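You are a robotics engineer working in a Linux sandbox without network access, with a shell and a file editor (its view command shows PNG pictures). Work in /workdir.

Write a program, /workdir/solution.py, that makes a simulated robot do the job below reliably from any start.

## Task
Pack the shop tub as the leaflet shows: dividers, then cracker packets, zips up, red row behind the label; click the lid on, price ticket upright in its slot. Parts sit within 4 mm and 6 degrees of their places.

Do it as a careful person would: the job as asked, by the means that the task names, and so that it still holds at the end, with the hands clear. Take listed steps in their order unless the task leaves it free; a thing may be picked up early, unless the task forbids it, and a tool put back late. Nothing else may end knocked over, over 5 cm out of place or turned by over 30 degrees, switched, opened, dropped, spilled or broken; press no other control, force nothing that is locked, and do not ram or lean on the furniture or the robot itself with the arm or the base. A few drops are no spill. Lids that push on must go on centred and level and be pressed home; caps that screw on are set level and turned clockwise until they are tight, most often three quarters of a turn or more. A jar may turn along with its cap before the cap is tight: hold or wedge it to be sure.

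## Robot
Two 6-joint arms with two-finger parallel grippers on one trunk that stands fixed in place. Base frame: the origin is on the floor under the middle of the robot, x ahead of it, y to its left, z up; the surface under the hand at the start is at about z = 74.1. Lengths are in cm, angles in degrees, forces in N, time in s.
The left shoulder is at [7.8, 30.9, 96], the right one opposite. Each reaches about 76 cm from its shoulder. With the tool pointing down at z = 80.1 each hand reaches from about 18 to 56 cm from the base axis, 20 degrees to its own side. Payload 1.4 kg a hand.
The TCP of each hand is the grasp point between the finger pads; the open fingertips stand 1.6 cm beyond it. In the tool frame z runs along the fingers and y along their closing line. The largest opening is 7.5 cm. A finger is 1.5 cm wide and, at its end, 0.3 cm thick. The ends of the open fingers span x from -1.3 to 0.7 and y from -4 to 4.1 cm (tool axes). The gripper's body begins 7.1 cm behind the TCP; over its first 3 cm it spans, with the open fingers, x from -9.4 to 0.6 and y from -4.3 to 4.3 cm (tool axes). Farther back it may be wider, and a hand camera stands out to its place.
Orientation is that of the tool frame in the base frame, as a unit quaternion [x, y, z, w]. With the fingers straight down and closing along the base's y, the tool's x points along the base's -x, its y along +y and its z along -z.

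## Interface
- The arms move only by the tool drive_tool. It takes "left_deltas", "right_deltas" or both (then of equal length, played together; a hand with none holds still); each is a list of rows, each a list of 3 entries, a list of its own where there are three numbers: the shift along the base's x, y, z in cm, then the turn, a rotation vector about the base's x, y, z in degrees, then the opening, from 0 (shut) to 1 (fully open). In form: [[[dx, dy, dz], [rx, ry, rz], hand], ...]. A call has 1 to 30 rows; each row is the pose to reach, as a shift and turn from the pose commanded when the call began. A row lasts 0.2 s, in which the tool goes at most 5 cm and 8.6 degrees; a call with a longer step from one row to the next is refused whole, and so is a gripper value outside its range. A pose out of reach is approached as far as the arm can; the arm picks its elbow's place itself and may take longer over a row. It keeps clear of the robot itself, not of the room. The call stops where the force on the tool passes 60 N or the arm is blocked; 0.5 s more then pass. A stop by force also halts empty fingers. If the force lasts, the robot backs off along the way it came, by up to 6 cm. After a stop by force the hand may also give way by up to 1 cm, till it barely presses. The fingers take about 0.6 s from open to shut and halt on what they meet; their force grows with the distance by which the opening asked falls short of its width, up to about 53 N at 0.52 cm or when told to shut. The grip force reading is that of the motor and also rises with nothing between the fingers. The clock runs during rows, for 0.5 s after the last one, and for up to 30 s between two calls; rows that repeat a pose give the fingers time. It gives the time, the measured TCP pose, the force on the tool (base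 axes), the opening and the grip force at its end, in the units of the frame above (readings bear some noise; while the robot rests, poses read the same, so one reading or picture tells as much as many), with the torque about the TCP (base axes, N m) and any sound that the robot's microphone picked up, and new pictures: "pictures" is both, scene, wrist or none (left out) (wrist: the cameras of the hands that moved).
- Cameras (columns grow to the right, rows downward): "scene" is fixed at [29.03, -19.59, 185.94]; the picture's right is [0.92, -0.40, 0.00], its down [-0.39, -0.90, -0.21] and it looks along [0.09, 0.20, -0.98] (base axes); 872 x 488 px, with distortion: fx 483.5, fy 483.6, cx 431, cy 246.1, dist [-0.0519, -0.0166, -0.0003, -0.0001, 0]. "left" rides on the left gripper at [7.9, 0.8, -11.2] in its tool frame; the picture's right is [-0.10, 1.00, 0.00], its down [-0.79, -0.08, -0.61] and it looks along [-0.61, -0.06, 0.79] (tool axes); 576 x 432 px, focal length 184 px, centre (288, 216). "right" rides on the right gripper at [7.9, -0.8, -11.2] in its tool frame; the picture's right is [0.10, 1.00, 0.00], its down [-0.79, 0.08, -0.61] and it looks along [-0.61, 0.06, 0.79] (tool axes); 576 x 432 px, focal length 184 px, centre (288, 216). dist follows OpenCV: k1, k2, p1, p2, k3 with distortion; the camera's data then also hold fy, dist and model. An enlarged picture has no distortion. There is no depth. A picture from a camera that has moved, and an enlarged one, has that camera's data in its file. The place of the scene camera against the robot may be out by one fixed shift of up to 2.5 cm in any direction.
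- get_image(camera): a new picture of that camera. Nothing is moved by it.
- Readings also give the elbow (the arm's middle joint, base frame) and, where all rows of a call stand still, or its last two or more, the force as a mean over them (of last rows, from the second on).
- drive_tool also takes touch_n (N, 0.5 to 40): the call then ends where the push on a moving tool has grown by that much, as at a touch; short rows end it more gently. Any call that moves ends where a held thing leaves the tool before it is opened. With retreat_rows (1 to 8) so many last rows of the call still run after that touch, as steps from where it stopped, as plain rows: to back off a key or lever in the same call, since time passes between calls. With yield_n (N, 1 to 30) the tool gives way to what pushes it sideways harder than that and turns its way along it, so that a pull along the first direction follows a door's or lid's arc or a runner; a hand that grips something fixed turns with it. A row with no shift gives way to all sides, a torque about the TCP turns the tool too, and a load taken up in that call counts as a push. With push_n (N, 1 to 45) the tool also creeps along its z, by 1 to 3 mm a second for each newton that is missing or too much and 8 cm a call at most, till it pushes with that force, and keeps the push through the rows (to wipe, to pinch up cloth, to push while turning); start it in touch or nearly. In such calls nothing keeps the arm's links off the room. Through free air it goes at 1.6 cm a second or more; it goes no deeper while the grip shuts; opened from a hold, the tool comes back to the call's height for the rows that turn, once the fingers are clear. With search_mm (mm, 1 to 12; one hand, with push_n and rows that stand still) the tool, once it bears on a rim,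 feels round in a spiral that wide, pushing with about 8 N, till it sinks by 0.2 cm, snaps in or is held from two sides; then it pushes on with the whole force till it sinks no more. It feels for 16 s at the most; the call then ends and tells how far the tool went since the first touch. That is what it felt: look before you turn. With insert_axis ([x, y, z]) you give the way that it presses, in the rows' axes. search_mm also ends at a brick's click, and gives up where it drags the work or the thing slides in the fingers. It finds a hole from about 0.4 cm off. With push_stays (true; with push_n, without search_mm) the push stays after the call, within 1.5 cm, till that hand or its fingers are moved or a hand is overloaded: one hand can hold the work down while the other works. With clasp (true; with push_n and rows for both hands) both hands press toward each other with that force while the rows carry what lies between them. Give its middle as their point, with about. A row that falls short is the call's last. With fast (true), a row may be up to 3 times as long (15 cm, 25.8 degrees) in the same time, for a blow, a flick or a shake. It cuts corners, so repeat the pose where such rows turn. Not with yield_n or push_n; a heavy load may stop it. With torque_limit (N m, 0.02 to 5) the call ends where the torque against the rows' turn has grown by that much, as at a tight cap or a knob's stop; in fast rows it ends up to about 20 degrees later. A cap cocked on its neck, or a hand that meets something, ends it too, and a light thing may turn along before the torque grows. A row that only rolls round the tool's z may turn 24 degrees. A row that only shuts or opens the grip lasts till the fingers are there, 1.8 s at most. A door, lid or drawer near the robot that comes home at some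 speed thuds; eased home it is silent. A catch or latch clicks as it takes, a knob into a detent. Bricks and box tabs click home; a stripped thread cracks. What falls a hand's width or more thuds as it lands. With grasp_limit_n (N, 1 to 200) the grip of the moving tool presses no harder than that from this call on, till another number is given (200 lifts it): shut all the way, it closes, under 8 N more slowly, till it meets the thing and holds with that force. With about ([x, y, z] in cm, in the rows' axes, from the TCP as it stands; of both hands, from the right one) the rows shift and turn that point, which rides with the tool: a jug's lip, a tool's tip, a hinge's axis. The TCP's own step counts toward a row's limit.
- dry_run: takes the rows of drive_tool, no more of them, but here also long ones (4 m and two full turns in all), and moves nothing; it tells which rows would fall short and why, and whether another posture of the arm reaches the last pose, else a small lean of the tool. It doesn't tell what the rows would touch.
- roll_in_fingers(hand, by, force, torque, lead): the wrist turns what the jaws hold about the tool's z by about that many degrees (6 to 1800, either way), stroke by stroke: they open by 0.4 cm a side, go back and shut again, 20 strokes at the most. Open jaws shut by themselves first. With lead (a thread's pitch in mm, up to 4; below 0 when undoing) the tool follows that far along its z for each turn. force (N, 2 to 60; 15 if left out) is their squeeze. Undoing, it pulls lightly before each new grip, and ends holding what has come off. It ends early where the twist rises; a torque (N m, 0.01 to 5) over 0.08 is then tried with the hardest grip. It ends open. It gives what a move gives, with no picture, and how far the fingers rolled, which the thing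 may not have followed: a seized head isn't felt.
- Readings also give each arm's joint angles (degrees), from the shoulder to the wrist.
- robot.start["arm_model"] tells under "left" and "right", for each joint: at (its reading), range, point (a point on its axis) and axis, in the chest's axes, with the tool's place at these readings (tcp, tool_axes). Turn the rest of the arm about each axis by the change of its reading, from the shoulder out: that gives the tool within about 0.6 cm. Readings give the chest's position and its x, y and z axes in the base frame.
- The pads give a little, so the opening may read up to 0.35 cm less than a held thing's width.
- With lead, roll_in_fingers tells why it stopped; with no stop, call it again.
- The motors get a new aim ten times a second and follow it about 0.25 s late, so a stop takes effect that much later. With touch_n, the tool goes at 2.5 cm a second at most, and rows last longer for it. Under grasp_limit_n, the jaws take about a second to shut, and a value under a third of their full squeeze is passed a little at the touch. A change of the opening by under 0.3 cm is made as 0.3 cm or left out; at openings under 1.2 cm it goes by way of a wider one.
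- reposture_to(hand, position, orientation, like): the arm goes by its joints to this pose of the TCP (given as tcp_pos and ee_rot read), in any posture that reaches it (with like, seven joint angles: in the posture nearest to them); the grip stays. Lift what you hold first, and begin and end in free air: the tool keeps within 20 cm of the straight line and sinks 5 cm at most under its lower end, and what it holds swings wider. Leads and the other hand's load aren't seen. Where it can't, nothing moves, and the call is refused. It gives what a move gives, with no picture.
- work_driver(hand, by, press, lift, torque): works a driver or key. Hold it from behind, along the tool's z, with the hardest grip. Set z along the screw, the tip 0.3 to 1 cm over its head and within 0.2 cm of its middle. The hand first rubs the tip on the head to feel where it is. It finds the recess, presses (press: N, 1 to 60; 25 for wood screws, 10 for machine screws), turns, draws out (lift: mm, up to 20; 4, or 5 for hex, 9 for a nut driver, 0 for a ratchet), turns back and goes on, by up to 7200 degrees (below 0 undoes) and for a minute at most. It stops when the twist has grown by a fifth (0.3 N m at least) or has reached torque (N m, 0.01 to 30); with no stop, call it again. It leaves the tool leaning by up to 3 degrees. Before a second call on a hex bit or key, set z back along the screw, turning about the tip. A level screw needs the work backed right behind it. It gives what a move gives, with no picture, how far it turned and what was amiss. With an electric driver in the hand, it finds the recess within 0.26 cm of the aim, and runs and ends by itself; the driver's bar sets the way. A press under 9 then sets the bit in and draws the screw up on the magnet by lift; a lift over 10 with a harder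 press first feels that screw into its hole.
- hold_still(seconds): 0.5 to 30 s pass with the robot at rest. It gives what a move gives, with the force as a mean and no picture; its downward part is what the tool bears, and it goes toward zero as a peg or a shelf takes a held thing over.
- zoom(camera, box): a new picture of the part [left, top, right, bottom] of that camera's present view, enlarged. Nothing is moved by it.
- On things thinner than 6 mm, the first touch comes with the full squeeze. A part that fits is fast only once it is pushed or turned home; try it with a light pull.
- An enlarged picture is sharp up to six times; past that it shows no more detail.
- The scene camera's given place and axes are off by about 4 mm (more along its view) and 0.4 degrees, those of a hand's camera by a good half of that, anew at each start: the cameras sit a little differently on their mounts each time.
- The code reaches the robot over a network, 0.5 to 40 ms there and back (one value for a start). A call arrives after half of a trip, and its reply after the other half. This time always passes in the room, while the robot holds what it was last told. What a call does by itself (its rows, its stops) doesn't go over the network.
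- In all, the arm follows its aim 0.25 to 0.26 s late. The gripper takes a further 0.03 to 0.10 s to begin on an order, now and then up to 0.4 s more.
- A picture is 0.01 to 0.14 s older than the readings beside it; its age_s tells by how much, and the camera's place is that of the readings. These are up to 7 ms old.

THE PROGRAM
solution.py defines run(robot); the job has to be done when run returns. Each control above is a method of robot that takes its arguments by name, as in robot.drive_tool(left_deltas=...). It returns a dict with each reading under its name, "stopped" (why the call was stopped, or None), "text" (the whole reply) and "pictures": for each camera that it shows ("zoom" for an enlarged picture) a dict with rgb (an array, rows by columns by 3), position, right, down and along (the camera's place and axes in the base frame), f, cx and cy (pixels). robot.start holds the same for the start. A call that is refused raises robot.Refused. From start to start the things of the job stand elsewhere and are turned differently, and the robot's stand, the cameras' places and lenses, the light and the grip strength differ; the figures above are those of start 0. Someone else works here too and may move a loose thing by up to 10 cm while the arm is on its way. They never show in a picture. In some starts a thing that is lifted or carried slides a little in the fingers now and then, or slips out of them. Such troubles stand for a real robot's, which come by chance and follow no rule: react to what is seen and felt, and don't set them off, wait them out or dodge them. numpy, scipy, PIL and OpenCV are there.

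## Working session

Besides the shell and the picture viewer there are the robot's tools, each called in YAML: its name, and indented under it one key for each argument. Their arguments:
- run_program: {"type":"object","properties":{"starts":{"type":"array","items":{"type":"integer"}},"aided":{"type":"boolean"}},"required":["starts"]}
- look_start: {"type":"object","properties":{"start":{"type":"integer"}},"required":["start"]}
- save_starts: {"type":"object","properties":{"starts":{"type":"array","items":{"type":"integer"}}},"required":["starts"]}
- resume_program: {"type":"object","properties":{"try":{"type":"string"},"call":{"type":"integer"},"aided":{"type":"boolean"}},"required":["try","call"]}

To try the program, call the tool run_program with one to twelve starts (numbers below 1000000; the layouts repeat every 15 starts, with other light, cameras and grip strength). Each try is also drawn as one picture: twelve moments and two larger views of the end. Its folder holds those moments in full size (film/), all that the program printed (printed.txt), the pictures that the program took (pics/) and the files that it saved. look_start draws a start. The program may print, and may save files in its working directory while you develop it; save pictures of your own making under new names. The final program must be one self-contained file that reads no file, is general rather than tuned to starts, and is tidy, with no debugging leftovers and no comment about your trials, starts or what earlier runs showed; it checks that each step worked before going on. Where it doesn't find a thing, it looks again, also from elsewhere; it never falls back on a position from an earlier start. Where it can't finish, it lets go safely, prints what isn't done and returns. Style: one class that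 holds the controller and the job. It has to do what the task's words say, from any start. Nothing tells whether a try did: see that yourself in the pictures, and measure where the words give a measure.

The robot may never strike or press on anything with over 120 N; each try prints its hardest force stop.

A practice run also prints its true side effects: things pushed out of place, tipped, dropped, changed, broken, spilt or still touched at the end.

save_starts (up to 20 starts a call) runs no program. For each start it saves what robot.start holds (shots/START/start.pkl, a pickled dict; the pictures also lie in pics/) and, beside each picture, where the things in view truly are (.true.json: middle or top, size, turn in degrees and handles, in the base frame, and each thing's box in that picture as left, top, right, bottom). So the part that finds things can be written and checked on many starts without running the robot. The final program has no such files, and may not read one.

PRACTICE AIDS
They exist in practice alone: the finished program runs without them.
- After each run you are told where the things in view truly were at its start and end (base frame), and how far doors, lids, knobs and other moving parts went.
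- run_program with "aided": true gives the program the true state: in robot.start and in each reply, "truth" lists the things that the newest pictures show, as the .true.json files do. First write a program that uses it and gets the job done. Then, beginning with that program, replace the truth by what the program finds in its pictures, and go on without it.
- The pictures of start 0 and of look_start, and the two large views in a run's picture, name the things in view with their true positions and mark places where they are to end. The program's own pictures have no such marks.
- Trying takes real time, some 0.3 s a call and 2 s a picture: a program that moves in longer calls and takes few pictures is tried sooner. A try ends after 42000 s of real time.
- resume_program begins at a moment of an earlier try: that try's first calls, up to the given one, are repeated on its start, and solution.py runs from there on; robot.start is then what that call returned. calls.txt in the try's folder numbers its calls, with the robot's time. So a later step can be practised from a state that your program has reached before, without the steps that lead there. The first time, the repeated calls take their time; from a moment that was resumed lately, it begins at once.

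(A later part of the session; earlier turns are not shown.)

```bash
cd /workdir; sed -n 480,973p src/e_job.py
```

```text
        """Sets a part into its place in the tub's frame; where it is stopped, it tries a little aside."""
        hover = shift(z=.5) @ place @ stages[0].offset
        for _ in range(8):
            try:
                if part.fallen and self.recover(part, place, shift(.7) @ NEAR_SITE @ hover, slack):
                    return
                if not self.is_arm(part.parent):
                    self.take(part, hover)
                goal = place @ self.carry(part, hover)
                aside = turn(W, 137.5 * part.stops)[:3, 0] * np.sqrt(part.stops / 3) * stages[1].tolerance[:3]
                if self.lower(part, goal @ shift(*aside), stages, slack) and fasten(part.parent):
                    self.let_go(part, goal)
                    if (self.miss(part, goal) < slack).all():
                        return
                else:
                    self.relax(part.parent)
                    self.bring(part, goal @ stages[0].offset)
                    self.jolt(part)
                    part.stops, part.post = part.stops + 1, FRONT_POST if part.post == SIDE_POST else SIDE_POST
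            except Slipped:
                self.lose(part)
        raise Setback('the %s does not go into its place' % part.name)

    # ------------------------------------------------------------ parts that have fallen

    def lose(self, part):
        part.fallen, part.shape, part.source = True, part.shapes[1], self.pose(part)
        self.assume_standing(part, shift(-100, 0))

    def laid_flat(self, part, pose):
        middle, level = part.hull.mean(1), turn(W, heading(pose)) @ turn(U, 90 * np.sign(pose[2, 1]))
        return on_table(*apply(pose, middle)[:2]) @ shift(z=part.hull[1, 1]) @ level @ shift(*-middle)

    def assume_fallen(self, part, pose):
        part.source, sigma = pose, sigmas(.12, 1.2)
        if self.lies_flat(part, pose):
            part.source, sigma = self.laid_flat(part, pose), sigmas((.15, .05, .15), (.4, 1.5, .4))
        self.assume(part, None, inverse(on_table()) @ part.source, sigma)

    def look_round(self, arm, part, middle, extent, distance):
        """Pairs of pictures of a place from all sides, each with its camera's pose and what may hide the part."""
        place, views = shift(middle[0], middle[1] + 1, middle[2] - 3), []
        corners = middle + box_points([(-extent, extent), (-extent, extent), (-3, 3)])
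        corners = corners[np.hypot(*(corners - middle).T[:2]) < 1.1 * extent]

        def look(aside):
            self.glide(arm, shift(*-aside * self.outward(arm, self.pose(arm))) @ self.pose(arm), pace=1.2)
            view = self.photograph(arm, corners)
            for stand in (self.tray, self.rack, self.tub):
                self.track(view, stand)
            self.cover(view, part)
            view.eye = self.eye(arm)
            return view

        self.park(self.other(arm), FAR_POST)
        for yaw, pitch, roll in ((65, 10, -20), (20, -12, 0), (0, 22, 0), (-75, 0, 12)):
            if self.overlook(arm, place, yaw, pitch, roll, distance):
                with suppress(Setback):
                    views += [look(0), look(3.5)]
        return views

    def hunt(self, part):
        """Searches for a part round where it was last known, then farther off; a closer look settles each find."""
        last = apply(part.source, part.hull.mean(1))
        places = [(np.r_[last[:2] + aside, ORIGIN[2] + 3], 15)
                  for aside in ((0, 0), (12, 0), (-6, 14), (-6, -14), (14, 20), (14, -20))]
        for middle, wide in (places[0], (last - 2 * W, 6), *places[1:]):
            enough = .55
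            for extent, distance in ((wide, 34), (8.5, 27)):
                self.assume_standing(part, shift(-100, 0))
                arm = part.arm if abs(middle[1]) < 10 else self.left if middle[1] > 0 else self.right
                found = self.make_out(self.look_round(arm, part, middle, extent, distance), part, middle, extent)
                middle = apply(found.pose, part.hull.mean(1))
                if found.merit < enough:
                    break
                enough = .8 if found.merit < 1 else .68
            else:
                self.assume_fallen(part, found.pose)
                return self.park(arm, FAR_POST)
        raise Setback('the %s has fallen and was not found' % part.name)

    def top_holds(self, part):
        """The ways to take a fallen part by its top. A lying packet's zip is first raised on the lower finger."""
        _, half, height = part.hull[:, 1]
        top, openings = shift(z=height + part.bite), (part.opening - .4, part.widths[1] + .8)
        squeeze, widths = (GENTLE, (-1, 2 * half)) if part.wrinkled else (part.squeeze, part.widths)
        for pitch, flip in product((15, 25, 5, -8), (0, 180)):
            hold = partial(Record, held=top @ tool(flip, pitch), squeeze=squeeze, widths=widths, top=True, flat=False)
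            cost = abs(pitch - 15) / 60
            for narrow, roll in product((0, 1), (0, -10, 10, -20, 20)):
                yield hold(grasp=top @ tool(flip, pitch, roll), opening=openings[narrow], prise=[],
                           cost=cost + narrow / 2 + abs(roll) / 25)
            for side, (roll, more) in product((-1, 1), ((35, .9), (45, 2.6)) * part.wrinkled):
                edge, hinge = shift(z=height) @ turn(U, side * roll), shift(0, side * half, .7)
                grasp = edge @ shift(0, -.5 * side, part.bite) @ tool(flip, pitch)
                arc = [hinge @ turn(U, side * angle) @ inverse(hinge) @ edge for angle in np.linspace(0, roll - 16, 4)]
                prise = [shift(*(step - edge)[:3, 3] - .8 * side * edge[:3, 1]) @ grasp for step in arc]
                yield hold(grasp=grasp, opening=2., prise=prise, cost=cost + more)

    def side_holds(self, part):
        """The ways to take a fallen part by its faces at another side than its top, or by two sides."""
        length, half, height = part.hull[:, 1]
        hold = partial(Record, top=False, prise=[])
        spots = [(u, w, np.sign(u) * 90) for u in (-length, length) for w in (.27 * height, .5 * height)]
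        spots += [(u, 0, 180) for u in ((0, 1.5 - length, length - 1.5) if length > 4 else (0,))]
        for (u, w, angle), flip, pitch in product(spots, (0, 180), range(-45, 46, 15)):
            grasp = shift(u, 0, w) @ turn(V, angle) @ shift(z=-.3) @ tool(flip, pitch)
            yield hold(grasp=grasp, held=grasp, opening=half + 1.8, widths=(max(half - .1, EMPTY), 2 * half + .4),
                       squeeze=GENTLE if part.wrinkled else part.squeeze, flat=False,
                       cost=1 + part.wrinkled + abs(pitch) / 90)
        if length > 4:
            yaw, width, spots = 0, height, [(u, 0, height / 2) for u in (-4.4, 4.4)]
        else:
            yaw, width, spots = 90, 2 * length, [(0, 0, height * share) for share in (.42, .25, .58)]
        leans = (range(-30, 46, 15), (0, -12, 12)) if part.wrinkled else ((-15, 0, 15), (0,))
        for spot, side, flip, pitch, roll in product(spots, (-90, 90), (0, 180), *leans):
            dip = 0 if part.wrinkled else max(np.sin(pitch * DEG) * TIP_CORNERS)
            face = shift(*spot) @ turn(U, side) @ turn(W, yaw) @ shift(z=dip - .65 * half)
            grasp = face @ tool(flip, pitch, roll) @ shift(z=-TIP)
            yield hold(grasp=grasp, held=grasp, opening=width + 1., widths=(width - 1.2, width + .6),
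                       squeeze=20 if length > 4 else 3 - part.wrinkled, flat=not part.wrinkled,
                       cost=1.2 + part.wrinkled + abs(pitch) / 60 + abs(roll) / 30 + abs(spot[2] - spots[0][2]) / 2)

    def risk(self, part, target, opening):
        """How much a hand at target and its wrist would crowd what is round them, or shut on another thing."""
        points = np.vstack([hand_points(opening, .5), box_points(((-11, 2), (-5, 5), (-26, -12)), 1.5)])
        points = apply(target @ shift(z=-.6), points)
        room = np.minimum(self.room(points, part, exact=True), points[:, 2] - ORIGIN[2])
        jaws = TIP_CORNERS, (-.4 * opening, .4 * opening), (0, TIP + (.2 if opening < 3 else -.5))
        pinched = opening > 0 and (self.room(apply(target, box_points(jaws, .2)), part, exact=True) < 0).any()
        return np.maximum(.3 - room, 0).sum() + 30 * pinched

    def safest(self, part, pose, holds, suits):
        """The hold that is least risky, counting it as a risk if it does not suit: the risk, the arm, the hold."""
        best = np.inf, np.inf, None, None
        for hold, arm in product(sorted(holds, key=lambda hold: hold.cost), self.arms):
            target = pose @ hold.grasp
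            if (hold.cost < best[0] and target[2, 2] < -.5 and self.reaches(arm, target, target @ shift(z=-4))
                    and self.reaches(arm, shift(*self.outward(arm, pose) + 2 * W) @ target)
                    and self.reaches(arm, *(pose @ step for step in hold.prise))):
                risk = self.risk(part, target, hold.opening)
                if hold.cost + risk < best[0] and not suits(arm, hold):
                    risk += 6
                if hold.cost + risk < best[0] and not self.meets_body(arm, target):
                    best = hold.cost + risk, risk, arm, hold
        return best[1:]

    def make_room(self, part):
        """Slides a stand away from a part that has fallen on the table beside it; tells whether there was one."""
        points = apply(self.pose(part), box_points(part.hull, 1.))
        feet = points[points[:, 2] < ORIGIN[2] + .6]

        def gap(stand, pose, spots):
            local = apply(inverse(pose), spots)[:, :2]
            return np.maximum(stand.hull[:2, 0] - local, local - stand.hull[:2, 1]).max(1).min(initial=4.)

        ways = sorted(product(range(-6, 5, 2), range(-6, 7, 2)), key=np.linalg.norm)
        for stand, slide in ((self.tub, self.slide_tub), (self.tray, self.slide_tray), (self.rack, self.slide_rack)):
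            start = self.pose(stand)
            goals = [shift(*way) @ start for way in ways]
            goal = max(goals, key=lambda goal: gap(stand, goal, points) - 9 * (self.berth(stand, goal) < 1))
            if len(feet) and gap(stand, start, feet) > -1 and gap(stand, goal, points) > gap(stand, start, points) + 1:
                with suppress(OutOfReach):
                    slide(goal)
                    return True
        return False

    def nudge(self, part):
        """Draws a fallen part by a fingertip to where it is easier to take; tells whether there is such a place."""
        pose, way = self.pose(part), ZERO
        points, middle = apply(pose, box_points(part.hull, 1.)), apply(pose, part.hull.mean(1))

        def cramp(way):
            far = min(np.hypot(*(middle + way - arm.chain.points[0])[:2]) for arm in self.arms) - 45
            room = self.room(points + way + 3 * W, part, exact=True)
            return np.square(np.maximum(3 - room, 0)).mean() + max(far, 0) / 10

        def suits(arm, tip):
            ends = [shift(*share * way) @ pose @ tip.grasp for share in (.5, 1)]
            return self.reaches(arm, *ends) and all(self.risk(part, end, 0) < 1.5 for end in ends)

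        for _ in range(14):
            way = min((way + (x, y, 0) for x, y in product((0, -.5, .5), repeat=2)), key=cramp)
        if np.linalg.norm(way) < .9:
            return False
        back = -way / np.linalg.norm(way)
        spots = (apply(pose, np.unique(box_points(part.hull * [[1], [0], [1]], 2.), axis=0)) + middle) / 2
        spots = [(spot + (part.hull[1, 1] + .6) * W, 1 + np.linalg.norm(spot - middle + back) / 2) for spot in spots]
        if points[:, 2].min() < ORIGIN[2] + .6:
            behind = middle + (((points - middle) @ back).max() + 1.5) * back
            spots.append((np.r_[behind[:2], ORIGIN[2] + 1], 0))
        tips = [Record(grasp=inverse(pose) @ shift(*spot) @ tool(yaw, pitch) @ shift(z=-TIP), opening=0., prise=[],
                       cost=cost + pitch / 100 + tool(yaw)[:3, 0] @ back / 4)
                for spot, cost in spots for yaw in range(-120, 121, 30) for pitch in (5, 30, 45)]
        risk, arm, tip = self.safest(part, pose, tips, suits)
        if risk < 1.5:
            self.close_in(arm, part, tip)
            part.source = self.drag(arm, self.pose(part) @ tip.grasp, way) @ pose
        return risk < 1.5

    def tip_out(self, part):
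        """Tips the tub, low over the packing place, so that a divider that lies on its floor slides out."""
        arm, tub = self.left, self.tub
        for plate in self.parts_of(tub):
            self.take(plate, plate.base)
            self.set_down(arm, lambda pose: pose[0, 3] < 40 and abs(pose[1, 3]) > 15)
            self.hunt(plate)
        self.lose(part)
        self.slide_tub(tub.origin)
        grasp = self.approach(arm, tub, lambda: shift(.1 - TUB.length, 1.5, TUB.height - .7) @ tool(90, 70), 5., 2.6)
        start = self.pose(tub)
        points = np.vstack([box_points(tub.hull), apply(grasp, hand_points(0))])
        ways = [[on_table(x, y) @ shift(z=z) @ turn(W, yaw) @ turn(U, -tilt) @ shift(z=-TUB.height / 2)
                 for x, z, yaw, tilt in ((38, 17, -90, 50), (33, 13, -65, 90), (31, 12, -35, 137))]
                for y in (-3, 0, 3, -6)]
        way = max(ways, key=lambda way: min(3, *(self.room(apply(pose, points), tub).min() for pose in way)))
        way = [pose @ grasp for pose in (shift(z=10) @ start, *way)]
        part.source = start
        if self.descend(arm, start @ grasp) < .5:
            self.set_grip(arm, 0, grasp_limit_n=40)
            with suppress(Setback):
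                self.glide(arm, *way, *[way[-1]] * 5, pace=1.6)
                part.source = self.site
                self.glide(arm, *way[::-1], pace=1.6)
            self.descend(arm, start @ grasp, 8)
            self.set_grip(arm, 2.6)
            self.assume_standing(tub, start, 1., 6.)
        self.lift(arm, 3, 9)
        self.locate(arm, tub)

    def close_in(self, arm, part, hold):
        """Brings a hand to just short of its hold on a fallen part, looking on the way."""
        self.travel(arm, self.above(arm, self.pose(part) @ hold.grasp @ shift(z=-4), 7), hold.opening)
        for back in (4, 2):
            view = self.photograph(arm, self.extent(part), 5.)
            for thing in (self.tray, self.rack, self.tub, part):
                self.track(view, thing)
            self.glide(arm, self.pose(part) @ hold.grasp @ shift(z=-back), touch_n=10)

    def pick_up(self, arm, part, hold):
        """Takes a fallen part. A packet is only squeezed once the fingers have felt that they hold its thin zip."""
        self.close_in(arm, part, hold)
        self.track(self.photograph(arm, self.extent(part)), part)
        pose = self.pose(part)
        self.glide(arm, pose @ hold.grasp @ shift(z=-1.2), pose @ hold.grasp, touch_n=8, pace=.4)
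        if hold.flat and abs(pose[2, 1]) > .99:
            self.press(arm, 4, 16)
        if (inverse(pose @ hold.grasp) @ self.pose(arm))[2, 3] > -.6:
            self.glide(arm, *(pose @ step for step in hold.prise), pace=.4)
            if self.seize(arm, part, hold.held, hold.squeeze, hold.widths) and self.by_top(part):
                self.set_grip(arm, 0, grasp_limit_n=part.squeeze)
        if self.lid.parent is self.tub:  # out from under the lid's rim
            tub = self.pose(self.tub)
            outside = np.sign(np.trunc(apply(inverse(tub) @ pose, part.hull.mean(1)) / self.tub.hull[:, 1]))
            with suppress(Setback):
                self.glide(arm, shift(*tub[:3, :3] @ outside + W) @ self.pose(arm), touch_n=8, pace=.6)
        self.lift(arm, 10, 11)
        self.park(arm)

    def by_top(self, part):
        return np.isclose(part.grasp[2, 3], part.hull[2, 1] + part.bite) and part.parent.width < part.widths[1]

    def meeting(self, part, giver, held, openings, hover):
        """Where the other hand best takes a held part by its top: the joints' margin, the part's pose, the grasp."""
        taker, options = self.other(giver), [(-1, None, None)]
        holding = apply(held, np.vstack([hand_points(opening) for opening in openings]))
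        taking = hand_points(part.opening)
        needed = np.where(taking[:, 2] > -2, .4, 1.9) + .3 * len(openings)
        top = shift(z=part.hull[2, 1] + part.bite)
        grasps = [top @ tool(flip, pitch) for pitch in (15, 25, 5) for flip in (0, 180)]
        grasps = [grasp for grasp in grasps if (cdist(holding, apply(grasp, taking)) > needed).all()
                  and self.facing(taker, hover, grasp) is not None]

        def ease(arm, pose):
            if apply(pose, (-4.4, 0, -20))[1] * arm.side < 7 or pose[2, 2] > .2:
                return -1
            sets = [self.joints_for(arm, pose @ shift(z=-back)) for back in (0, 8)]
            return min(-1 if joints is None else np.abs(arm.limits.T - joints).min() for joints in sets)

        for quaternion in np.random.default_rng(0).normal(size=(1500 * bool(grasps), 4)):
            pose = frame(from_quaternion(quaternion), (44, 0, ORIGIN[2] + 23)) @ shift(*-part.hull.mean(1))
            giving = ease(giver, pose @ held)
            options += [(min(giving, ease(taker, pose @ grasp)), pose, grasp) for grasp in grasps if giving > 0]
        return max(options, key=lambda option: option[0])

    def home_in(self, arm, part, grasp):
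        """Brings a hand onto a part in the other one, by its own camera alone; tells whether it saw the part."""
        self.travel(arm, self.pose(part) @ grasp @ shift(z=-8), part.opening)
        self.loosen(part, sigmas(.4, 2), shift(*part.hull.mean(1)))
        away, seen = -np.sign(apply(inverse(self.pose(arm)) @ self.pose(part.parent), -10 * W)[1]), 0
        for aside, back in ((10, 8), (5, 7), (0, 5), (0, 2.5)):
            target = self.pose(part) @ grasp @ shift(0, away * aside, -back)
            if self.reaches(arm, target):
                self.glide(arm, target, pace=1.)
                seen += self.track(self.photograph(arm, self.extent(part), 2.), part)
        if seen > 1:
            self.glide(arm, *(self.pose(part) @ grasp @ shift(z=-back) for back in (2, 0)), pace=.6)
        return seen > 1

    def hand_over(self, part, hover):
        """Passes a plate to the other hand, which takes it by its top; tells whether that worked."""
        giver, taker = part.parent, self.other(part.parent)
        for _ in range(5):
            _, pose, grasp = self.meeting(part, giver, inverse(self.in_hand(part)), [giver.width], hover)
            if pose is None:
                break
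            self.park(taker)
            self.travel(giver, pose @ inverse(self.in_hand(part)))
            self.track(self.photograph(giver, self.extent(part), 4.), part)
            if not self.near(part, pose, 2, 15):
                continue
            if self.home_in(taker, part, grasp) and self.seize(taker, part, grasp, part.squeeze, (EMPTY, .8)):
                self.set_grip(giver, giver.width + 1.4)
                self.glide(giver, self.pose(giver) @ shift(z=-7), pace=1.)
                return True
            self.glide(taker, self.pose(taker) @ shift(z=-7), pace=1.)
            self.jolt(part)
        return False

    def free_spots(self, arm, part):
        """The poses in which a hand may let go of a part on the table, the upright and roomy ones first."""
        probes, held = self.probes(arm, arm.width + 1.5), self.in_hand(part)
        axis, body, options = np.abs(held[2, :3]).argmax(), apply(held, box_points(part.hull)), []
        level = frame(Rotation.align_vectors([W], [held[:3, axis] * np.sign(held[2, axis])])[0].as_matrix())
        level = tool(roll=0 if axis == 1 or self.by_top(part) else 35) @ level  # on its edge, it is to tip over
        leans = (0, 20) if part.wrinkled and axis == 1 else (0,)
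        for x, y, yaw, lean in product((32, 40, 46, 49, 52), range(-18, 23, 4), range(0, 360, 30), leans):
            across = np.cross(self.outward(arm, shift(x, y)), W)
            hand = frame(rotation(across * lean * DEG)) @ turn(W, yaw) @ level
            pose = on_table(x, y) @ shift(z=-apply(hand, probes)[:, 2].min()) @ hand
            if self.reaches(arm, pose, pose @ shift(z=-5)):
                room = min(self.room(apply(pose, body)).min(), 4) + x / 20 - lean / 10
                options.append((min(self.room(apply(pose, probes)).min(), 1.5), room, pose))
        if not options:
            raise OutOfReach('the %s cannot be set down' % part.name)
        options.sort(key=lambda option: option[:2], reverse=True)
        return [pose for clearance, _, pose in options if clearance == options[0][0]]

    def set_down(self, arm, *wishes):
        """Lays what a hand holds on a free spot of the table, so that its pose meets the first wish that it can."""
        part = self.carried(arm)
        if part is None:
            return
        spots, held = self.free_spots(arm, part), self.in_hand(part)
        target = next((pose for wish in wishes for pose in spots if wish(self.laid_flat(part, pose @ held))), spots[0])
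        self.park(self.other(arm), FAR_POST)
        self.travel(arm, self.above(arm, target, 6))
        self.descend(arm, target, 6)
        self.set_grip(arm, arm.width + 1.5)
        self.lose(part)
        self.glide(arm, target @ shift(z=-3.5), pace=.6)
        self.lift(arm, 2, 8)

    def recover(self, part, place, hover, slack):
        """Gets a fallen part into a hand that can bring it to hover; tells whether it has fallen into its place."""
        def suits(arm, hold):
            if hold.top:
                return self.facing(arm, hover, hold.held) is not None
            if not part.wrinkled and (arm.name, id(hold)) not in passable:
                passable[arm.name, id(hold)] = self.meeting(part, arm, hold.held, hold.widths, hover)[0] > 5
            return part.wrinkled or passable[arm.name, id(hold)]

        def handy(among, play):
            return lambda pose: all(self.safest(part, shift(*aside) @ pose, among, suits)[0] < 1
                                    for aside in product((-play, play), repeat=2))

        holds, passable = [*self.top_holds(part), *(() if part is self.lid else self.side_holds(part))], {}
        sure = [hold for hold in holds if hold.cost < (1.5 if hold.flat else 1.2)]
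        for count in range(8):
            if self.is_arm(part.parent):
                if self.by_top(part) or not part.wrinkled and self.hand_over(part, hover):
                    part.fallen, part.shape = False, part.shapes[0]
                    self.fetch_tub()
                    return False
                untried = [hold for hold in holds if hold.cost < 2.3]
                self.set_down(part.parent, handy(sure, 1.2), handy(sure, .5), handy(untried, 1.2))
            self.hunt(part)
            for goal in (place, place @ turn(W, 180)):
                if (self.miss(part, goal) < slack).all() and part is not self.lid:
                    part.fallen, part.shape = False, part.shapes[0]
                    self.assume(part, self.tub, goal, sigmas(.15, 1.5))
                    return True
            risk, arm, hold = self.safest(part, self.pose(part), holds, suits)
            middle = apply(inverse(self.pose(self.tub)) @ self.pose(part), part.hull.mean(1))
            sunk = (np.abs(middle) < (TUB.length, TUB.width, min(1 + count, 4))).all()
            if sunk and part.name == 'short divider' and risk + count > 1.5:
                self.tip_out(part)
                continue
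            if risk > 1.5 and count < 5 and (self.make_room(part) or (risk > 8 or count % 2) and self.nudge(part)):
                continue
            if risk < 25:
                hold.cost += .7
                self.pick_up(arm, part, hold)
        raise Setback('the %s has fallen and could not be picked up' % part.name)

    # ------------------------------------------------------------ the job

    def set_divider(self, plate, place):
        stages = [stage(TUB.height + .5, (.12, .2, .4), (2, 1.2, 1.5)),
                  stage(PLATE.height + .7, (.1, .1, .4), (2, 1, 1)), stage(.6, (.3, .25, .4), (3, 2, 2))]
        plate.place = place
        self.insert(plate, place, stages, sigmas((.35, .35, .3), (5, 2.5, 3)))
        for other in self.shorts:
            if other.fallen:  # it was laid aside to tip the tub
                self.set_divider(other, other.place)

    def set_packet(self, colour, number, place):
        packet = [packet for packet in self.packets if packet.name.startswith(colour)][number]
        if packet.parent is self.tray and self.least_roll(packet, shift(.5) @ self.pose(packet)) > packet.rolls:
            self.bring_tray(packet)
        stages = [stage(TUB.height + .5, (.2, .2, .5), (2, 2, 3)),
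                  stage(PLATE.height + .7, (.12, .25, .4), (2, 1.5, 3)), stage(.8, (.4, .4, .5), (3, 3, 4))]
        self.insert(packet, place, stages, sigmas((.4, .4, .4), (5, 5, 6)))

    def click(self, arm):
        """Presses the lid harder and harder until it is heard to snap on."""
        for force in (15, 25, 35, 45, 45):
            if 'snap' not in self.heard:
                self.press(arm, force, 12)
        self.relax(arm, 3.5)
        self.loosen(self.tub, sigmas((.8, .8, 0), (0, 0, 3)))
        return 'snap' in self.heard

    def close_lid(self):
        lid, tub = self.lid, self.tub
        if lid.parent is None and not lid.fallen:
            self.park(self.right)
            self.discover(self.left, lid, self.pose(lid)[:2, 3], (12, 12), heading(self.pose(lid)) + SWING)
            self.bring_lid()
        self.heard = ''
        stages = [stage(2.5, (.2, .2, .5), 1.5), stage(.9, (.1, .1, .25), (.8, .6, .5))]
        self.insert(lid, shift(z=LID.seat), stages, sigmas((.7, .7, .4), (5, 5, 3)), self.click)
        self.things = [thing for thing in self.things if thing is not lid]
        tub.shape, tub.hull[2, 1] = placed(lid.shape, shift(z=LID.seat), tub.hull), LID.seat + LID.top
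        self.loosen(tub, sigmas((.2, .2, .12), (.1, .1, .5)))

    def set_ticket(self):
        """Dips one corner into the slot and brings it up to the slot's end, so that the other corner fits in."""
        depth = LID.top - LID.floor
        stages = [stage(depth + 1.2, (.2, .2, .4), (2, 1.5, 1.5)),
                  stage(depth + .75, (.12, .08, .2), (2, 1.5, .8), -.3, 8),
                  stage(depth - .25, (.5, .25, .2), (3, 4, 1.5), .2, 8), stage(.4, (.3, .25, .4), 3)]
        self.insert(self.ticket, shift(z=LID.seat + LID.floor), stages, sigmas((.35, .35, .35), (5, 4, 4)))

    def put_back(self, stand, move):
        for _ in range(3):
            if stand.origin is None or self.near(stand, stand.origin, 2, 15):
                return
            move(stand.origin)
        raise Setback('the %s is not back in its place' % stand.name)

    def steps(self):
        floor = shift(z=TUB.floor)
        yield 'finding the things', self.survey
        yield 'fetching the tub', self.fetch_tub
        for plate, u in zip(self.shorts, (TUB.groove, -TUB.groove)):
            yield 'short divider', partial(self.set_divider, plate, floor @ shift(u) @ turn(W, 90))
        for plate, v in zip(self.longs, (TUB.row, 0, -TUB.row)):
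            yield 'long divider', partial(self.set_divider, plate, floor @ shift(0, v))
        for row, colour in enumerate(COLOURS):
            for number in range(3):
                place = floor @ shift((1 - number) * TUB.cell, (row - 1.5) * TUB.row)
                yield colour + ' packet', partial(self.set_packet, colour, number, place)
        yield 'tray back in its place', partial(self.put_back, self.tray, self.slide_tray)
        yield 'lid', self.close_lid
        yield 'ticket', self.set_ticket
        yield 'rack back in its place', partial(self.put_back, self.rack, self.slide_rack)
        for arm in self.arms:
            yield arm.name + ' hand clear', partial(self.park, arm)

    def attempt(self, step):
        """Does a step, afresh after a setback; returns the last setback if it never worked."""
        for _ in range(3):
            try:
                return step()
            except (Setback, self.robot.Refused) as trouble:
                setback = trouble
        return setback

    def give_up(self):
        for arm in self.arms:
            for move in (partial(self.lift, straight=5, rise=10), self.set_down, self.park):
                with suppress(Setback, self.robot.Refused):
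                    move(arm)

    def work(self):
        steps = list(self.steps())
        for count, (_, step) in enumerate(steps):
            setback = self.attempt(step)
            if setback is not None:
                self.give_up()
                print('Stopped: %s. Not done: %s.' % (setback, ', '.join(name for name, _ in steps[count:])))
                return
        print('The tub is packed, its lid is on and the ticket stands in its slot.')
```

```bash
cd /workdir; grep -n "SETBACK" runs/158_start219/log.txt | head; L=$(grep -n "SETBACK step 20" runs/158_start219/log.txt | head -1 | cut -d: -f1); sed -n "$((L-75)),$((L))p" runs/158_start219/log.txt | cut -c1-200
```

```text
904:SETBACK step 15 Setback("a place is out of the right arm's reach")
1422:SETBACK step 20 Setback('the lid could not be drawn within reach')
1437:SETBACK step 20 Setback('the lid could not be drawn within reach')
1452:SETBACK step 20 Setback('the lid could not be drawn within reach')
# made out white packet v 327 [37.6  4.4 80.4] yaw 90 tilt 12 M 0.74 flip 0.74 next 0.00 31s
t1685.5 r [31.78  2.5  94.89] err [-0.02 -0.08 -0.07  0.28  0.31 -0.03] w 7.48 g 0.1 F [-0.6 -1.5 -1. ]   
t1686.2 r [31.78  2.5  94.9 ] err [ 0.    0.    0.01  0.    0.02 -0.1 ] w 7.48 g 0.1 F [-0.6 -0.3 -0.5]   
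  v328 r track tray FAIL sc 0.00 n 0 sur 0.0 d [0. 0. 0. 0. 0. 0.] f 390
  v328 r JOLT rack ok sc 0.82 n 84 sur 18.3 d [0.07 2.14 0.14 0.39 0.04 0.77] f 390
  v328 r JOLT tub ok sc 0.77 n 75 sur 2.7 d [-0.49 -0.51  0.01 -0.06  0.16  0.93] f 390
t1689.0 r [29.56  0.02 94.82] err [ 0.07  0.16 -0.05 -0.19 -0.09  0.32] w 7.48 g 0.1 F [-0.2  1.1 -0.1]   
  v329 r track tray FAIL sc 0.00 n 0 sur 0.0 d [0. 0. 0. 0. 0. 0.] f 428
  v329 r track rack ok sc 0.80 n 82 sur 0.7 d [-0.01  0.18  0.11  0.08  0.1  -0.16] f 428
  v329 r track tub ok sc 0.79 n 77 sur 0.1 d [ 0.03 -0.02 -0.   -0.01 -0.    0.02] f 428
t1693.2 r [ 31.8    1.85 102.56] err [ 0.08 -0.11  0.16  0.01 -0.3   0.13] w 7.48 g 0.2 F [-0.5 -0.7 -0.7]   
t1693.9 r [ 31.8    1.85 102.57] err [ 0.    0.    0.01 -0.09 -0.07 -0.02] w 7.48 g 0.0 F [-0.2 -0.5 -0.5]   
  v330 r track tray FAIL sc 0.00 n 0 sur 0.0 d [0. 0. 0. 0. 0. 0.] f 510
  v330 r JOLT rack ok sc 0.56 n 58 sur 2.5 d [ 0.31  0.8  -0.01  0.14 -0.08 -0.9 ] f 510
  v330 r track tub ok sc 0.73 n 86 sur 3.1 d [ 0.11  0.27  0.01  0.2  -0.04 -0.32] f 510
t1696.5 r [ 29.32  -0.88 102.44] err [-0.17 -0.09 -0.13 -0.22  0.28  0.09] w 7.48 g 0.1 F [0.9 1.6 0.8]   
  v331 r track tray FAIL sc 0.00 n 0 sur 0.0 d [0. 0. 0. 0. 0. 0.] f 603
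  v331 r track rack ok sc 0.61 n 59 sur 0.3 d [ 0.01 -0.14 -0.05 -0.08 -0.03  0.09] f 603
  v331 r track tub ok sc 0.92 n 107 sur 0.4 d [-0.02  0.04  0.04  0.03  0.05  0.07] f 603
t1699.6 r [35.38  2.74 96.09] err [ 0.07 -0.04  0.16 -0.02 -0.21 -0.33] w 7.48 g 0.1 F [-0.4 -1.4 -0.1]   
t1700.3 r [35.38  2.73 96.1 ] err [ 0.   -0.01  0.01  0.05 -0.1  -0.01] w 7.48 g 0.0 F [-1.3 -0.3 -0.5]   
  v332 r track tray FAIL sc 0.00 n 0 sur 0.0 d [0. 0. 0. 0. 0. 0.] f 402
  v332 r track rack ok sc 0.69 n 64 sur 1.2 d [ 0.01  0.33  0.07  0.15  0.05 -0.27] f 402
  v332 r track tub ok sc 0.88 n 80 sur 0.9 d [ 0.02 -0.02 -0.07 -0.07 -0.02 -0.12] f 402
t1702.9 r [33.04  0.21 96.03] err [ 0.07  0.04 -0.09 -0.25  0.26  0.  ] w 7.48 g 0.1 F [1.2 1.5 0.3]   
  v333 r track tray FAIL sc 0.00 n 0 sur 0.0 d [0. 0. 0. 0. 0. 0.] f 491
  v333 r track rack ok sc 0.69 n 58 sur 0.0 d [-0.   -0.02  0.01  0.    0.01  0.  ] f 491
  v333 r track tub ok sc 0.84 n 81 sur 0.2 d [ 0.01  0.01 -0.   -0.01  0.01 -0.01] f 491
t1708.2 r [39.34  0.72 95.7 ] err [-0.05  0.12  0.07 -0.1  -0.64  0.15] w 7.48 g 0.0 F [-1.5 -0.5 -0.8]   
t1708.9 r [39.34  0.72 95.71] err [ 0.   -0.    0.01 -0.    0.   -0.  ] w 7.48 g 0.1 F [-1.3 -0.4 -0.4]   
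  v334 r track tray FAIL sc 0.00 n 0 sur 0.0 d [0. 0. 0. 0. 0. 0.] f 368
  v334 r track rack ok sc 0.63 n 59 sur 0.3 d [-0.01  0.15  0.03  0.06  0.03 -0.1 ] f 368
  v334 r track tub ok sc 0.75 n 87 sur 0.7 d [ 0.08 -0.02 -0.05 -0.05 -0.06  0.  ] f 368
t1711.5 r [36.75 -1.69 95.53] err [ 0.02 -0.06 -0.2  -0.17  0.29 -0.21] w 7.48 g 0.0 F [ 0.9  1.4 -0.3]   
  v335 r track tray FAIL sc 0.00 n 0 sur 0.0 d [0. 0. 0. 0. 0. 0.] f 414
  v335 r track rack ok sc 0.66 n 60 sur 0.1 d [-0.03 -0.06  0.02 -0.01  0.02  0.07] f 414
  v335 r track tub ok sc 0.90 n 107 sur 0.7 d [ 0.06 -0.02 -0.01 -0.1  -0.03 -0.01] f 414
# made out white packet v 335 [37.   5.  78.8] yaw 93 tilt 4 M 0.92 flip 0.92 next 0.00 27s
t1745.6 r [ 27.9  -42.06 106.06] err [-0.08 -0.05  0.08 -0.04  0.07 -0.18] w 1.18 g 0.0 F [ 1.1 -0.9  0.5]   
SAVED hunted880 t 1745.6 call 880
# truth err [0.2 0.4 0.2] yaw 92.0 tilt 0 
   miss [  -0.58    0.2     0.25   -5.69    2.05 -178.24] own [0. 0. 0. 0. 0. 0.]
   miss [ 0.58 -0.2   0.25 -1.32 -3.66  1.66] own [0. 0. 0. 0. 0. 0.]
SAVED s18 t 1745.6 call 884
=== STEP 19 tray back in its place
SAVED s19 t 1745.6 call 884
=== STEP 20 lid
t1748.3 r [ 27.96 -24.9  105.88] err [-0.04  0.1  -0.13  0.05  0.03  0.12] w 1.18 g 0.1 F [ 0.8 -0.7  0.5]   
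t1751.4 l [ 50.52  22.54 103.91] err [-0.05  0.04 -0.01 -0.16  0.08  0.14] w 7.46 g 0.1 F [-1.5  0.8 -0.6]   
  v336 l cand 0.6s [  78.85   22.43   73.55 -112.08] lid ok sc 0.92 n 106 sur 2.0 d [0. 0. 0. 0. 0. 0.] f 553
  v337 l cand 0.5s [  78.55   22.57   73.71 -111.62] lid ok sc 0.70 n 81 sur 1.2 d [0. 0. 0. 0. 0. 0.] f 884
t1761.2 l [56.26 11.66 86.07] err [ 0.03 -0.09  0.17  0.05 -0.13 -0.3 ] w 2.27 g 0.1 F [-1.7 -0.4  0.2]   
  v338 l track rack ok sc 0.50 n 51 sur 2.2 d [ 0.04  0.48  0.15  0.51  0.09 -0.19] f 577
t1763.6 l [56.55 11.63 79.11] err [ 0.05  0.09  0.04  0.15  0.16 -0.06] w 2.27 g 0.1 F [ 0.5 -0.6  0.3]   
t1765.2 l [56.51 11.57 76.51] err [ 0.11 -0.02 -0.01 -0.3  -0.5  -0.02] w 2.27 g 0.0 F [0.4 0.8 0.9] {'touch_n': 12}  
t1766.5 l [56.47 11.53 76.43] err [-0.04 -0.04 -0.09  0.18  0.35  0.16] w 1.78 g 28.3 F [-1.7  0.3  0.5] {'grasp_limit_n': 30}  
t1769.4 l [48.2  12.51 76.36] err [-0.14 -0.01 -0.16 -0.09  0.34  0.01] w 1.78 g 29.1 F [-0.8  0.2 -0.4]   
t1770.4 l [48.3  12.47 76.47] err [ 0.1  -0.04  0.12  0.05 -0.1  -0.01] w 2.1 g 0.1 F [-0.6 -0.4  0.4]   
t1772.1 l [48.25 12.55 85.17] err [-0.04  0.08 -0.31  0.03  0.12 -0.1 ] w 2.1 g 0.1 F [ 0.   0.  -0.1]   
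  v339 l JOLT rack ok sc 0.95 n 65 sur 5.8 d [-0.49 -2.55  0.05 -0.09  0.02 -0.06] f 577
t1781.2 l [77.33 22.63 82.08] err [-0.05  0.08  0.42 -0.06 -0.14  0.35] w 1.6 g 0.1 F [0.4 0.1 0.5]   
  v340 l track lid FAIL sc 0.01 n 1 sur 0.0 d [-0.01 -0.04 -0.06 -0.07 -0.02  0.02] f 282
  v341 l cand 0.4s [  87.19   16.22   73.76 -111.12] lid ok sc 1.00 n 86 sur 0.7 d [0. 0. 0. 0. 0. 0.] f 184
  v342 l cand 0.3s [  87.15   16.21   73.78 -110.9 ] lid ok sc 1.00 n 86 sur 0.4 d [0. 0. 0. 0. 0. 0.] f 301
Traceback (most recent call last):
  File "solution.py", line 2181, in logged
    try: return step()
                ~~~~^^
  File "solution.py", line 2006, in close_lid
    self.bring_lid()
    ~~~~~~~~~~~~~~^^
  File "solution.py", line 1442, in bring_lid
    raise Setback('the lid could not be drawn within reach')
<run_path>.Setback: the lid could not be drawn within reach

SETBACK step 20 Setback('the lid could not be drawn within reach')
```

```bash
cd /workdir; L=$(grep -n "=== STEP 14" runs/158_start225/log.txt | head -1 | cut -d: -f1); sed -n "$((L)),$((L+75))p" runs/158_start225/log.txt | cut -c1-200; cat dev/e8.py
```

```text
=== STEP 14 green packet
t1247.2 r [ 49.67 -19.56  89.3 ] err [ 0.    0.07  0.21 -0.   -0.28 -0.11] w 2.35 g 0.1 F [-1.5  0.4  0.1]   
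  v235 r track tray ok sc 0.94 n 323 sur 1.2 d [ 0.14 -0.21 -0.05 -0.26 -0.07 -0.18] f 265
t1249.3 r [ 49.6  -19.87  86.58] err [ 0.   -0.03  0.07  0.15  0.29  0.08] w 2.35 g 0.1 F [-0.5 -0.4 -0.7]   
t1250.8 r [ 49.6  -19.82  83.98] err [-0.04 -0.   -0.04  0.12 -0.02 -0.01] w 2.35 g 0.0 F [0.7 0.2 0.6] {'touch_n': 12}  
t1252.9 r [ 49.58 -19.81  83.75] err [-0.01  0.02 -0.23 -0.16 -0.06  0.16] w 0.11 g 14.4 F [ 0.3 -0.6  2. ] {'grasp_limit_n': 12}  
SLIP at step 14 green packet t 1255.0 [ 49.6  -19.87  81.3  -62.46]
Traceback (most recent call last):
  File "solution.py", line 1585, in insert
    self.take(part, hover)
    ~~~~~~~~~^^^^^^^^^^^^^
  File "solution.py", line 1500, in take
    self.lift(arm, *(10, 11) if stand is self.tub else (3, 7))
    ~~~~~~~~~^^^^^^^^^^^^^^^^^^^^^^^^^^^^^^^^^^^^^^^^^^^^^^^^^
  File "solution.py", line 1061, in lift
    self.glide(arm, *highest, self.above(arm, pose, rise), pace=1.6)
    ~~~~~~~~~~^^^^^^^^^^^^^^^^^^^^^^^^^^^^^^^^^^^^^^^^^^^^^^^^^^^^^^
  File "solution.py", line 979, in glide
    return self.drive(arm, path[1:], **options)
           ~~~~~~~~~~^^^^^^^^^^^^^^^^^^^^^^^^^^
  File "solution.py", line 2267, in drive
    return Dev.drive(s,arm,path,grip,**o)
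           ~~~~~~~~~^^^^^^^^^^^^^^^^^^^^^
  File "solution.py", line 2157, in drive
    goal=forward(arm.chain,path[-1])@arm.rest; r=Packer.drive(s,arm,path,grip,**o)
                                                 ~~~~~~~~~~~~^^^^^^^^^^^^^^^^^^^^^
  File "solution.py", line 961, in drive
    raise Slipped('a thing slipped out of the %s hand' % arm.name)
<run_path>.Slipped: a thing slipped out of the right hand

SAVED slip647 t 1255.0 call 647
# truth err [-133.4    7.3   -0.4] yaw 91.0 tilt 0 [(40.3, -6.9, 78.6, 91.0, 0), (50.6, -18.4, 78.8, -62.0, 1), (50.6, -18.3, 78.8, -62.0, 0), (50.7, -18.3, 78.8, -62.0, 0), (56.9, -30.3, 78.8, -62.0,
SLIP at step 14 green packet t 1255.7 [-100.    0.   74.    0.]
Traceback (most recent call last):
  File "solution.py", line 1582, in insert
    if part.fallen and self.recover(part, place, shift(.7) @ NEAR_SITE @ hover, slack):
                       ~~~~~~~~~~~~^^^^^^^^^^^^^^^^^^^^^^^^^^^^^^^^^^^^^^^^^^^^^^^^^^^
  File "solution.py", line 1954, in recover
    self.hunt(part)
    ~~~~~~~~~^^^^^^
  File "solution.py", line 2276, in hunt
    try: Dev.hunt(s,part)
         ~~~~~~~~^^^^^^^^
  File "solution.py", line 2173, in hunt
    Packer.hunt(s,part); s.save('hunted%d'%s.robot.calls)
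    ~~~~~~~~~~~^^^^^^^^
  File "solution.py", line 1649, in hunt
    found = self.make_out(self.look_round(arm, part, middle, extent, distance), part, middle, extent)
                          ~~~~~~~~~~~~~~~^^^^^^^^^^^^^^^^^^^^^^^^^^^^^^^^^^^^^
  File "solution.py", line 1632, in look_round
    self.park(self.other(arm), FAR_POST)
    ~~~~~~~~~^^^^^^^^^^^^^^^^^^^^^^^^^^^
  File "solution.py", line 1154, in park
    self.travel(arm, pose, None if self.carried(arm) else 1.2)
    ~~~~~~~~~~~^^^^^^^^^^^^^^^^^^^^^^^^^^^^^^^^^^^^^^^^^^^^^^^
  File "solution.py", line 1045, in travel
    if self.drive(arm, path, None if opening is None else opening / OPEN):
       ~~~~~~~~~~^^^^^^^^^^^^^^^^^^^^^^^^^^^^^^^^^^^^^^^^^^^^^^^^^^^^^^^^
  File "solution.py", line 2267, in drive
    return Dev.drive(s,arm,path,grip,**o)
           ~~~~~~~~~^^^^^^^^^^^^^^^^^^^^^
  File "solution.py", line 2157, in drive
    goal=forward(arm.chain,path[-1])@arm.rest; r=Packer.drive(s,arm,path,grip,**o)
                                                 ~~~~~~~~~~~~^^^^^^^^^^^^^^^^^^^^^
  File "solution.py", line 961, in drive
    raise Slipped('a thing slipped out of the %s hand' % arm.name)
<run_path>.Slipped: a thing slipped out of the left hand

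SAVED slip652 t 1255.7 call 652
t1261.4 l [ 28.1   41.94 105.96] err [ 0.06 -0.06 -0.04 -0.19  0.18 -0.15] w 1.04 g 0.1 F [-1.4 -0.6 -0.3]   
# made out green packet v 235 [0.  0.  4.2] yaw 0 tilt 0 M 0.00 flip 0.00 next 0.00 0s
# made out green packet v 235 [0.  0.  4.2] yaw 0 tilt 0 M 0.00 flip 0.00 next 0.00 0s
# made out green packet v 235 [0.  0.  4.2] yaw 0 tilt 0 M 0.00 flip 0.00 next 0.00 0s
t1268.2 r [ 28.   -42.01 106.09] err [ 0.01  0.01  0.08 -0.31  0.22  0.1 ] w 1.2 g 0.1 F [ 1.3 -0.5  1. ]   
# made out green packet v 235 [0.  0.  4.2] yaw 0 tilt 0 M 0.00 flip 0.00 next 0.00 0s
# made out green packet v 235 [0.  0.  4.2] yaw 0 tilt 0 M 0.00 flip 0.00 next 0.00 0s
class D3(Dev):
    when=None
    def drive(s,arm,path,grip=None,**o):
        if s.when is not None and s.carried(arm) is not None:
            n,frac=s.when; s.when=(n-1,frac) if n else None
            if n==0:
                k=max(1,int(len(path)*frac)); path=list(path)+[path[-1]]*6
                if k>12: Dev.drive(s,arm,path[:k-8]); path=path[k-8:]; k=8
                rows=[]
                for i,j in enumerate(path[:k+3]):
                    p=forward(arm.chain,j)@arm.rest; rows.append([(p[:3,3]-arm.reading[:3,3]).tolist(),(turn_vector(p[:3,:3]@arm.reading[:3,:3].T)/DEG).tolist(),(.15+arm.width/7.5)*(i>=k)])
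                arm.grip=rows[-1][2]; s.read(s.robot.drive_tool(**{arm.name+'_deltas':rows},pictures='none',fast=True))
                raise Slipped('x')
        return Dev.drive(s,arm,path,grip,**o)
    def truth(s,part):
        T=[t for c in ('scene','left','right') for t in s.robot.get_image(camera=c).get('truth') or [] if all(w in t['name'] for w in part.name.split())]
        k=1+s.mean[s.scale[0]]; tub=[t for t in s.robot.get_image(camera='scene').get('truth') or [] if t['name']=='shop tub']
        if not T or not tub: return
        mid=(apply(s.pose(part),part.hull.mean(1))-apply(s.pose(s.tub),(0,0,TUB.height/2)))*k+tub[0]['centre']
        t=min(T,key=lambda t:np.linalg.norm(mid-t['centre'])); print('# truth err',(mid-t['centre']).round(1),'yaw',t['yaw'],'tilt',t['tilt'],'' if np.linalg.norm(mid-t['centre'])<1.2 else sorted({(*t['centre'],t['yaw'],t['tilt']) for t in T}))
    def hunt(s,part):
        if s.now>getattr(s,'limit',1e9): raise TimeoutError
        try: Dev.hunt(s,part)
        finally: s.truth(part)
def drops(s,steps,first=0,last=99,rng=None):
    rng=rng or np.random.default_rng(int(np.asarray(s.robot.start['pictures']['scene']['rgb']).sum())); out=[]
    steps=[int(rng.choice(k)) for k in steps]
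    for i,(name,step) in enumerate(s.steps()):
        if first<=i<=last:
            print('=== STEP',i,name); s.step=i; t=s.now
            if i in steps: s.when=w=(int(rng.choice([0,1,1,1,2])),round(rng.uniform(.1,1),2)); print('# drop',w)
            s.limit=t+1100
            try: r=s.attempt(step)
            except TimeoutError: r=True
            s.when=None
            if i in steps or r: out.append('%d:%.0fs%s'%(i,s.now-t,' FAIL' if r else ''))
            s.save(('fail%02d' if r else 's%02d')%i)
            if r: break
    s.report(); _print(*out); audit(s)
def say(*a):
    print(*a)
    if not a[0].startswith(('SLIP','SETB')): _print(*a)
def experiment(robot):
    if robot.start['time_s']>5:
        s=auto(robot,D3); s.when=None; drops(s,[],s.step,s.step,np.random.default_rng(0))
    else: drops(D3(robot),[(7,8,9),(10,11,12),(13,14,15),(18,)])
```

```bash
cd /workdir; for s in 218 222; do echo "=== $s"; grep -E "^(#|SLIP|SETB|SAVED [hs][ul]|DROP|EMU)" runs/158_start$s/log.txt | grep -v "made out" | cut -c1-150 | tail -n 45; done
```

```text
=== 218
SLIP at step 14 green packet t 1240.5 [ 31.87 -23.13  75.01  -0.9 ]
SAVED slip617 t 1240.5 call 617
#TEXT right hand out of reach, approached as far as the arm can: row 14 (row 14: the arm would meet the robot's body; short by 0.5 cm and 8.0 degrees)
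#TEXT right hand out of reach, approached as far as the arm can: row 1 (row 1: the arm would meet the robot's body; short by 0.5 cm and 8.0 degrees)
#TEXT right hand out of reach, approached as far as the arm can: row 1 (row 1: the arm would meet the robot's body; short by 1.2 cm and 0.0 degrees)
#TEXT right hand out of reach, approached as far as the arm can: row 3 (row 3: the arm would meet the robot's body; short by 0.3 cm and 0.0 degrees)
SAVED hunted662 t 1385.4 call 662
# truth err [-0.4 -0.   0. ] yaw 0.0 tilt 90 
# safest risk 0.5 ('right', 'cost 0.90 op 2.0', array([0., 1., 9.]), 'z', array([ 0.27,  0.79, -0.55])) 0s
SLIP at step 14 green packet t 1424.7 [ 31.86 -22.08  75.01  -0.59]
SAVED slip691 t 1424.7 call 691
#TEXT right hand out of reach, approached as far as the arm can: row 14 (row 14: the arm would meet the robot's body; short by 0.3 cm and 4.0 degrees)
#TEXT right hand out of reach, approached as far as the arm can: row 1 (row 1: the arm would meet the robot's body; short by 0.4 cm and 7.0 degrees)
#TEXT right hand out of reach, approached as far as the arm can: row 1 (row 1: the arm would meet the robot's body; short by 1.2 cm and 0.0 degrees)
SAVED hunted736 t 1564.8 call 736
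# truth err [-0.4  0.1  0. ] yaw 1.0 tilt 90 
# safest risk 0.5 ('right', 'cost 0.90 op 2.0', array([0., 1., 9.]), 'z', array([ 0.26,  0.79, -0.55])) 0s
SLIP at step 14 green packet t 1601.2 [ 31.79 -21.31  75.01  -0.02]
SAVED slip764 t 1601.2 call 764
#TEXT right hand out of reach, approached as far as the arm can: row 14 (row 14: the arm would meet the robot's body; short by 0.3 cm and 4.0 degrees)
#TEXT right hand out of reach, approached as far as the arm can: row 1 (row 1: the arm would meet the robot's body; short by 0.5 cm and 7.0 degrees)
#TEXT right hand out of reach, approached as far as the arm can: row 1 (row 1: the arm would meet the robot's body; short by 1.2 cm and 0.0 degrees)
SAVED hunted809 t 1737.6 call 809
# truth err [-0.5 -0.1  0. ] yaw 1.0 tilt 90 
# safest risk 0.5 ('right', 'cost 0.90 op 2.0', array([0., 1., 9.]), 'z', array([ 0.25,  0.79, -0.55])) 0s
SLIP at step 14 green packet t 1774.5 [ 31.78 -20.4   75.01   0.56]
SAVED slip838 t 1774.5 call 838
#TEXT right hand out of reach, approached as far as the arm can: row 14 (row 14: the arm would meet the robot's body; short by 0.2 cm and 3.0 degrees)
#TEXT right hand out of reach, approached as far as the arm can: row 1 (row 1: the arm would meet the robot's body; short by 0.3 cm and 7.0 degrees)
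#TEXT right hand out of reach, approached as far as the arm can: row 1 (row 1: the arm would meet the robot's body; short by 1.2 cm and 0.0 degrees)
SAVED hunted883 t 1912.1 call 883
# truth err [-0.4 -0.   0. ] yaw 3.0 tilt 90 
# safest risk 0.5 ('right', 'cost 0.90 op 2.0', array([0., 1., 9.]), 'z', array([ 0.23,  0.8 , -0.55])) 0s
SLIP at step 14 green packet t 1949.0 [ 31.66 -19.66  75.01   1.99]
SAVED slip911 t 1949.0 call 911
#TEXT right hand out of reach, approached as far as the arm can: row 15 (row 15: the arm would meet the robot's body; short by 0.5 cm and 7.0 degrees)
#TEXT right hand out of reach, approached as far as the arm can: row 1 (row 1: the arm would meet the robot's body; short by 0.4 cm and 8.0 degrees)
#TEXT right hand out of reach, approached as far as the arm can: row 1 (row 1: the arm would meet the robot's body; short by 1.3 cm and 0.0 degrees)
SAVED hunted956 t 2083.3 call 956
# truth err [-0.4  0.1  0. ] yaw 3.0 tilt 90 
# safest risk 0.5 ('right', 'cost 0.90 op 2.0', array([0., 1., 9.]), 'z', array([ 0.22,  0.8 , -0.55])) 0s
SLIP at step 14 green packet t 2120.1 [ 31.49 -18.11  75.01   3.02]
SAVED slip985 t 2120.1 call 985
SETBACK step 14 Setback('the green packet does not go into its place')
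SETBACK step 14 TimeoutError()
=== 222
SLIP at step 7 red packet t 331.6 [ 49.16 -20.45  81.18 -92.26]
SAVED slip193 t 331.6 call 193
SAVED hunted238 t 465.9 call 238
# truth err [-0.1 -0.1 -0. ] yaw -92.0 tilt 0 
# safest risk 0.0 ('right', 'cost 0.00 op 2.0', array([0. , 0. , 9.5]), 'z', array([-0.05, -0.26, -0.96])) 0s
SLIP at step 7 red packet t 502.6 [ 32.94 -18.49  94.79  51.38]
SAVED slip259 t 502.6 call 259
SAVED hunted303 t 629.2 call 303
# truth err [0.1 0.1 0. ] yaw 129.0 tilt 90 
# safest risk 0.0 ('right', 'cost 2.17 op 2.8', array([-2.4,  0. ,  2.3]), 'z', array([ 0.18,  0.19, -0.97])) 1s
SLIP at step 7 red packet t 662.7 [ 32.21 -15.3   76.74  29.82]
SAVED slip328 t 662.7 call 328
SAVED hunted374 t 793.4 call 374
# truth err [-0.  -0.1 -0. ] yaw 22.0 tilt 90 
# safest risk 0.5 ('right', 'cost 0.90 op 2.0', array([0., 1., 9.]), 'z', array([-0.07,  0.83, -0.55])) 1s
SLIP at step 7 red packet t 830.3 [ 32.9  -15.03  75.01  22.99]
SAVED slip402 t 830.3 call 402
SAVED hunted447 t 964.5 call 447
# truth err [ 0.  -0.1 -0.1] yaw 23.0 tilt 90 
# safest risk 0.5 ('right', 'cost 0.90 op 2.0', array([0., 1., 9.]), 'z', array([-0.08,  0.83, -0.55])) 1s
SLIP at step 7 red packet t 1001.6 [ 32.33 -14.02  75.01  23.68]
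SAVED slip475 t 1001.6 call 475
SAVED hunted520 t 1134.8 call 520
# truth err [-0.1  0.1 -0.1] yaw 24.0 tilt 90 
# safest risk 0.0 ('right', 'cost 2.20 op 6.4', array([ 0. , -0.9,  3.6]), 'z', array([-0., -0., -1.])) 3s
SLIP at step 7 red packet t 1178.1 [ 32.2  -14.37  77.04 178.84]
SAVED slip596 t 1178.1 call 596
SAVED hunted641 t 1299.0 call 641
# truth err [ 0.1  0.1 -0.1] yaw 180.0 tilt 90 
# safest risk 0.0 ('right', 'cost 2.20 op 6.4', array([0. , 0.9, 3.6]), 'z', array([ 0.,  0., -1.])) 2s
SAVED hunted706 t 1450.5 call 706
# truth err [ 0.2  0.  -0.1] yaw 178.0 tilt 90 
# safest risk 0.0 ('right', 'cost 2.20 op 6.4', array([ 0. , -0.9,  3.6]), 'z', array([ 0., -0., -1.])) 1s
SLIP at step 7 red packet t 1487.0 [  39.91  -14.51   74.91 -179.97]
SAVED slip733 t 1487.0 call 733
SETBACK step 7 TimeoutError()
```

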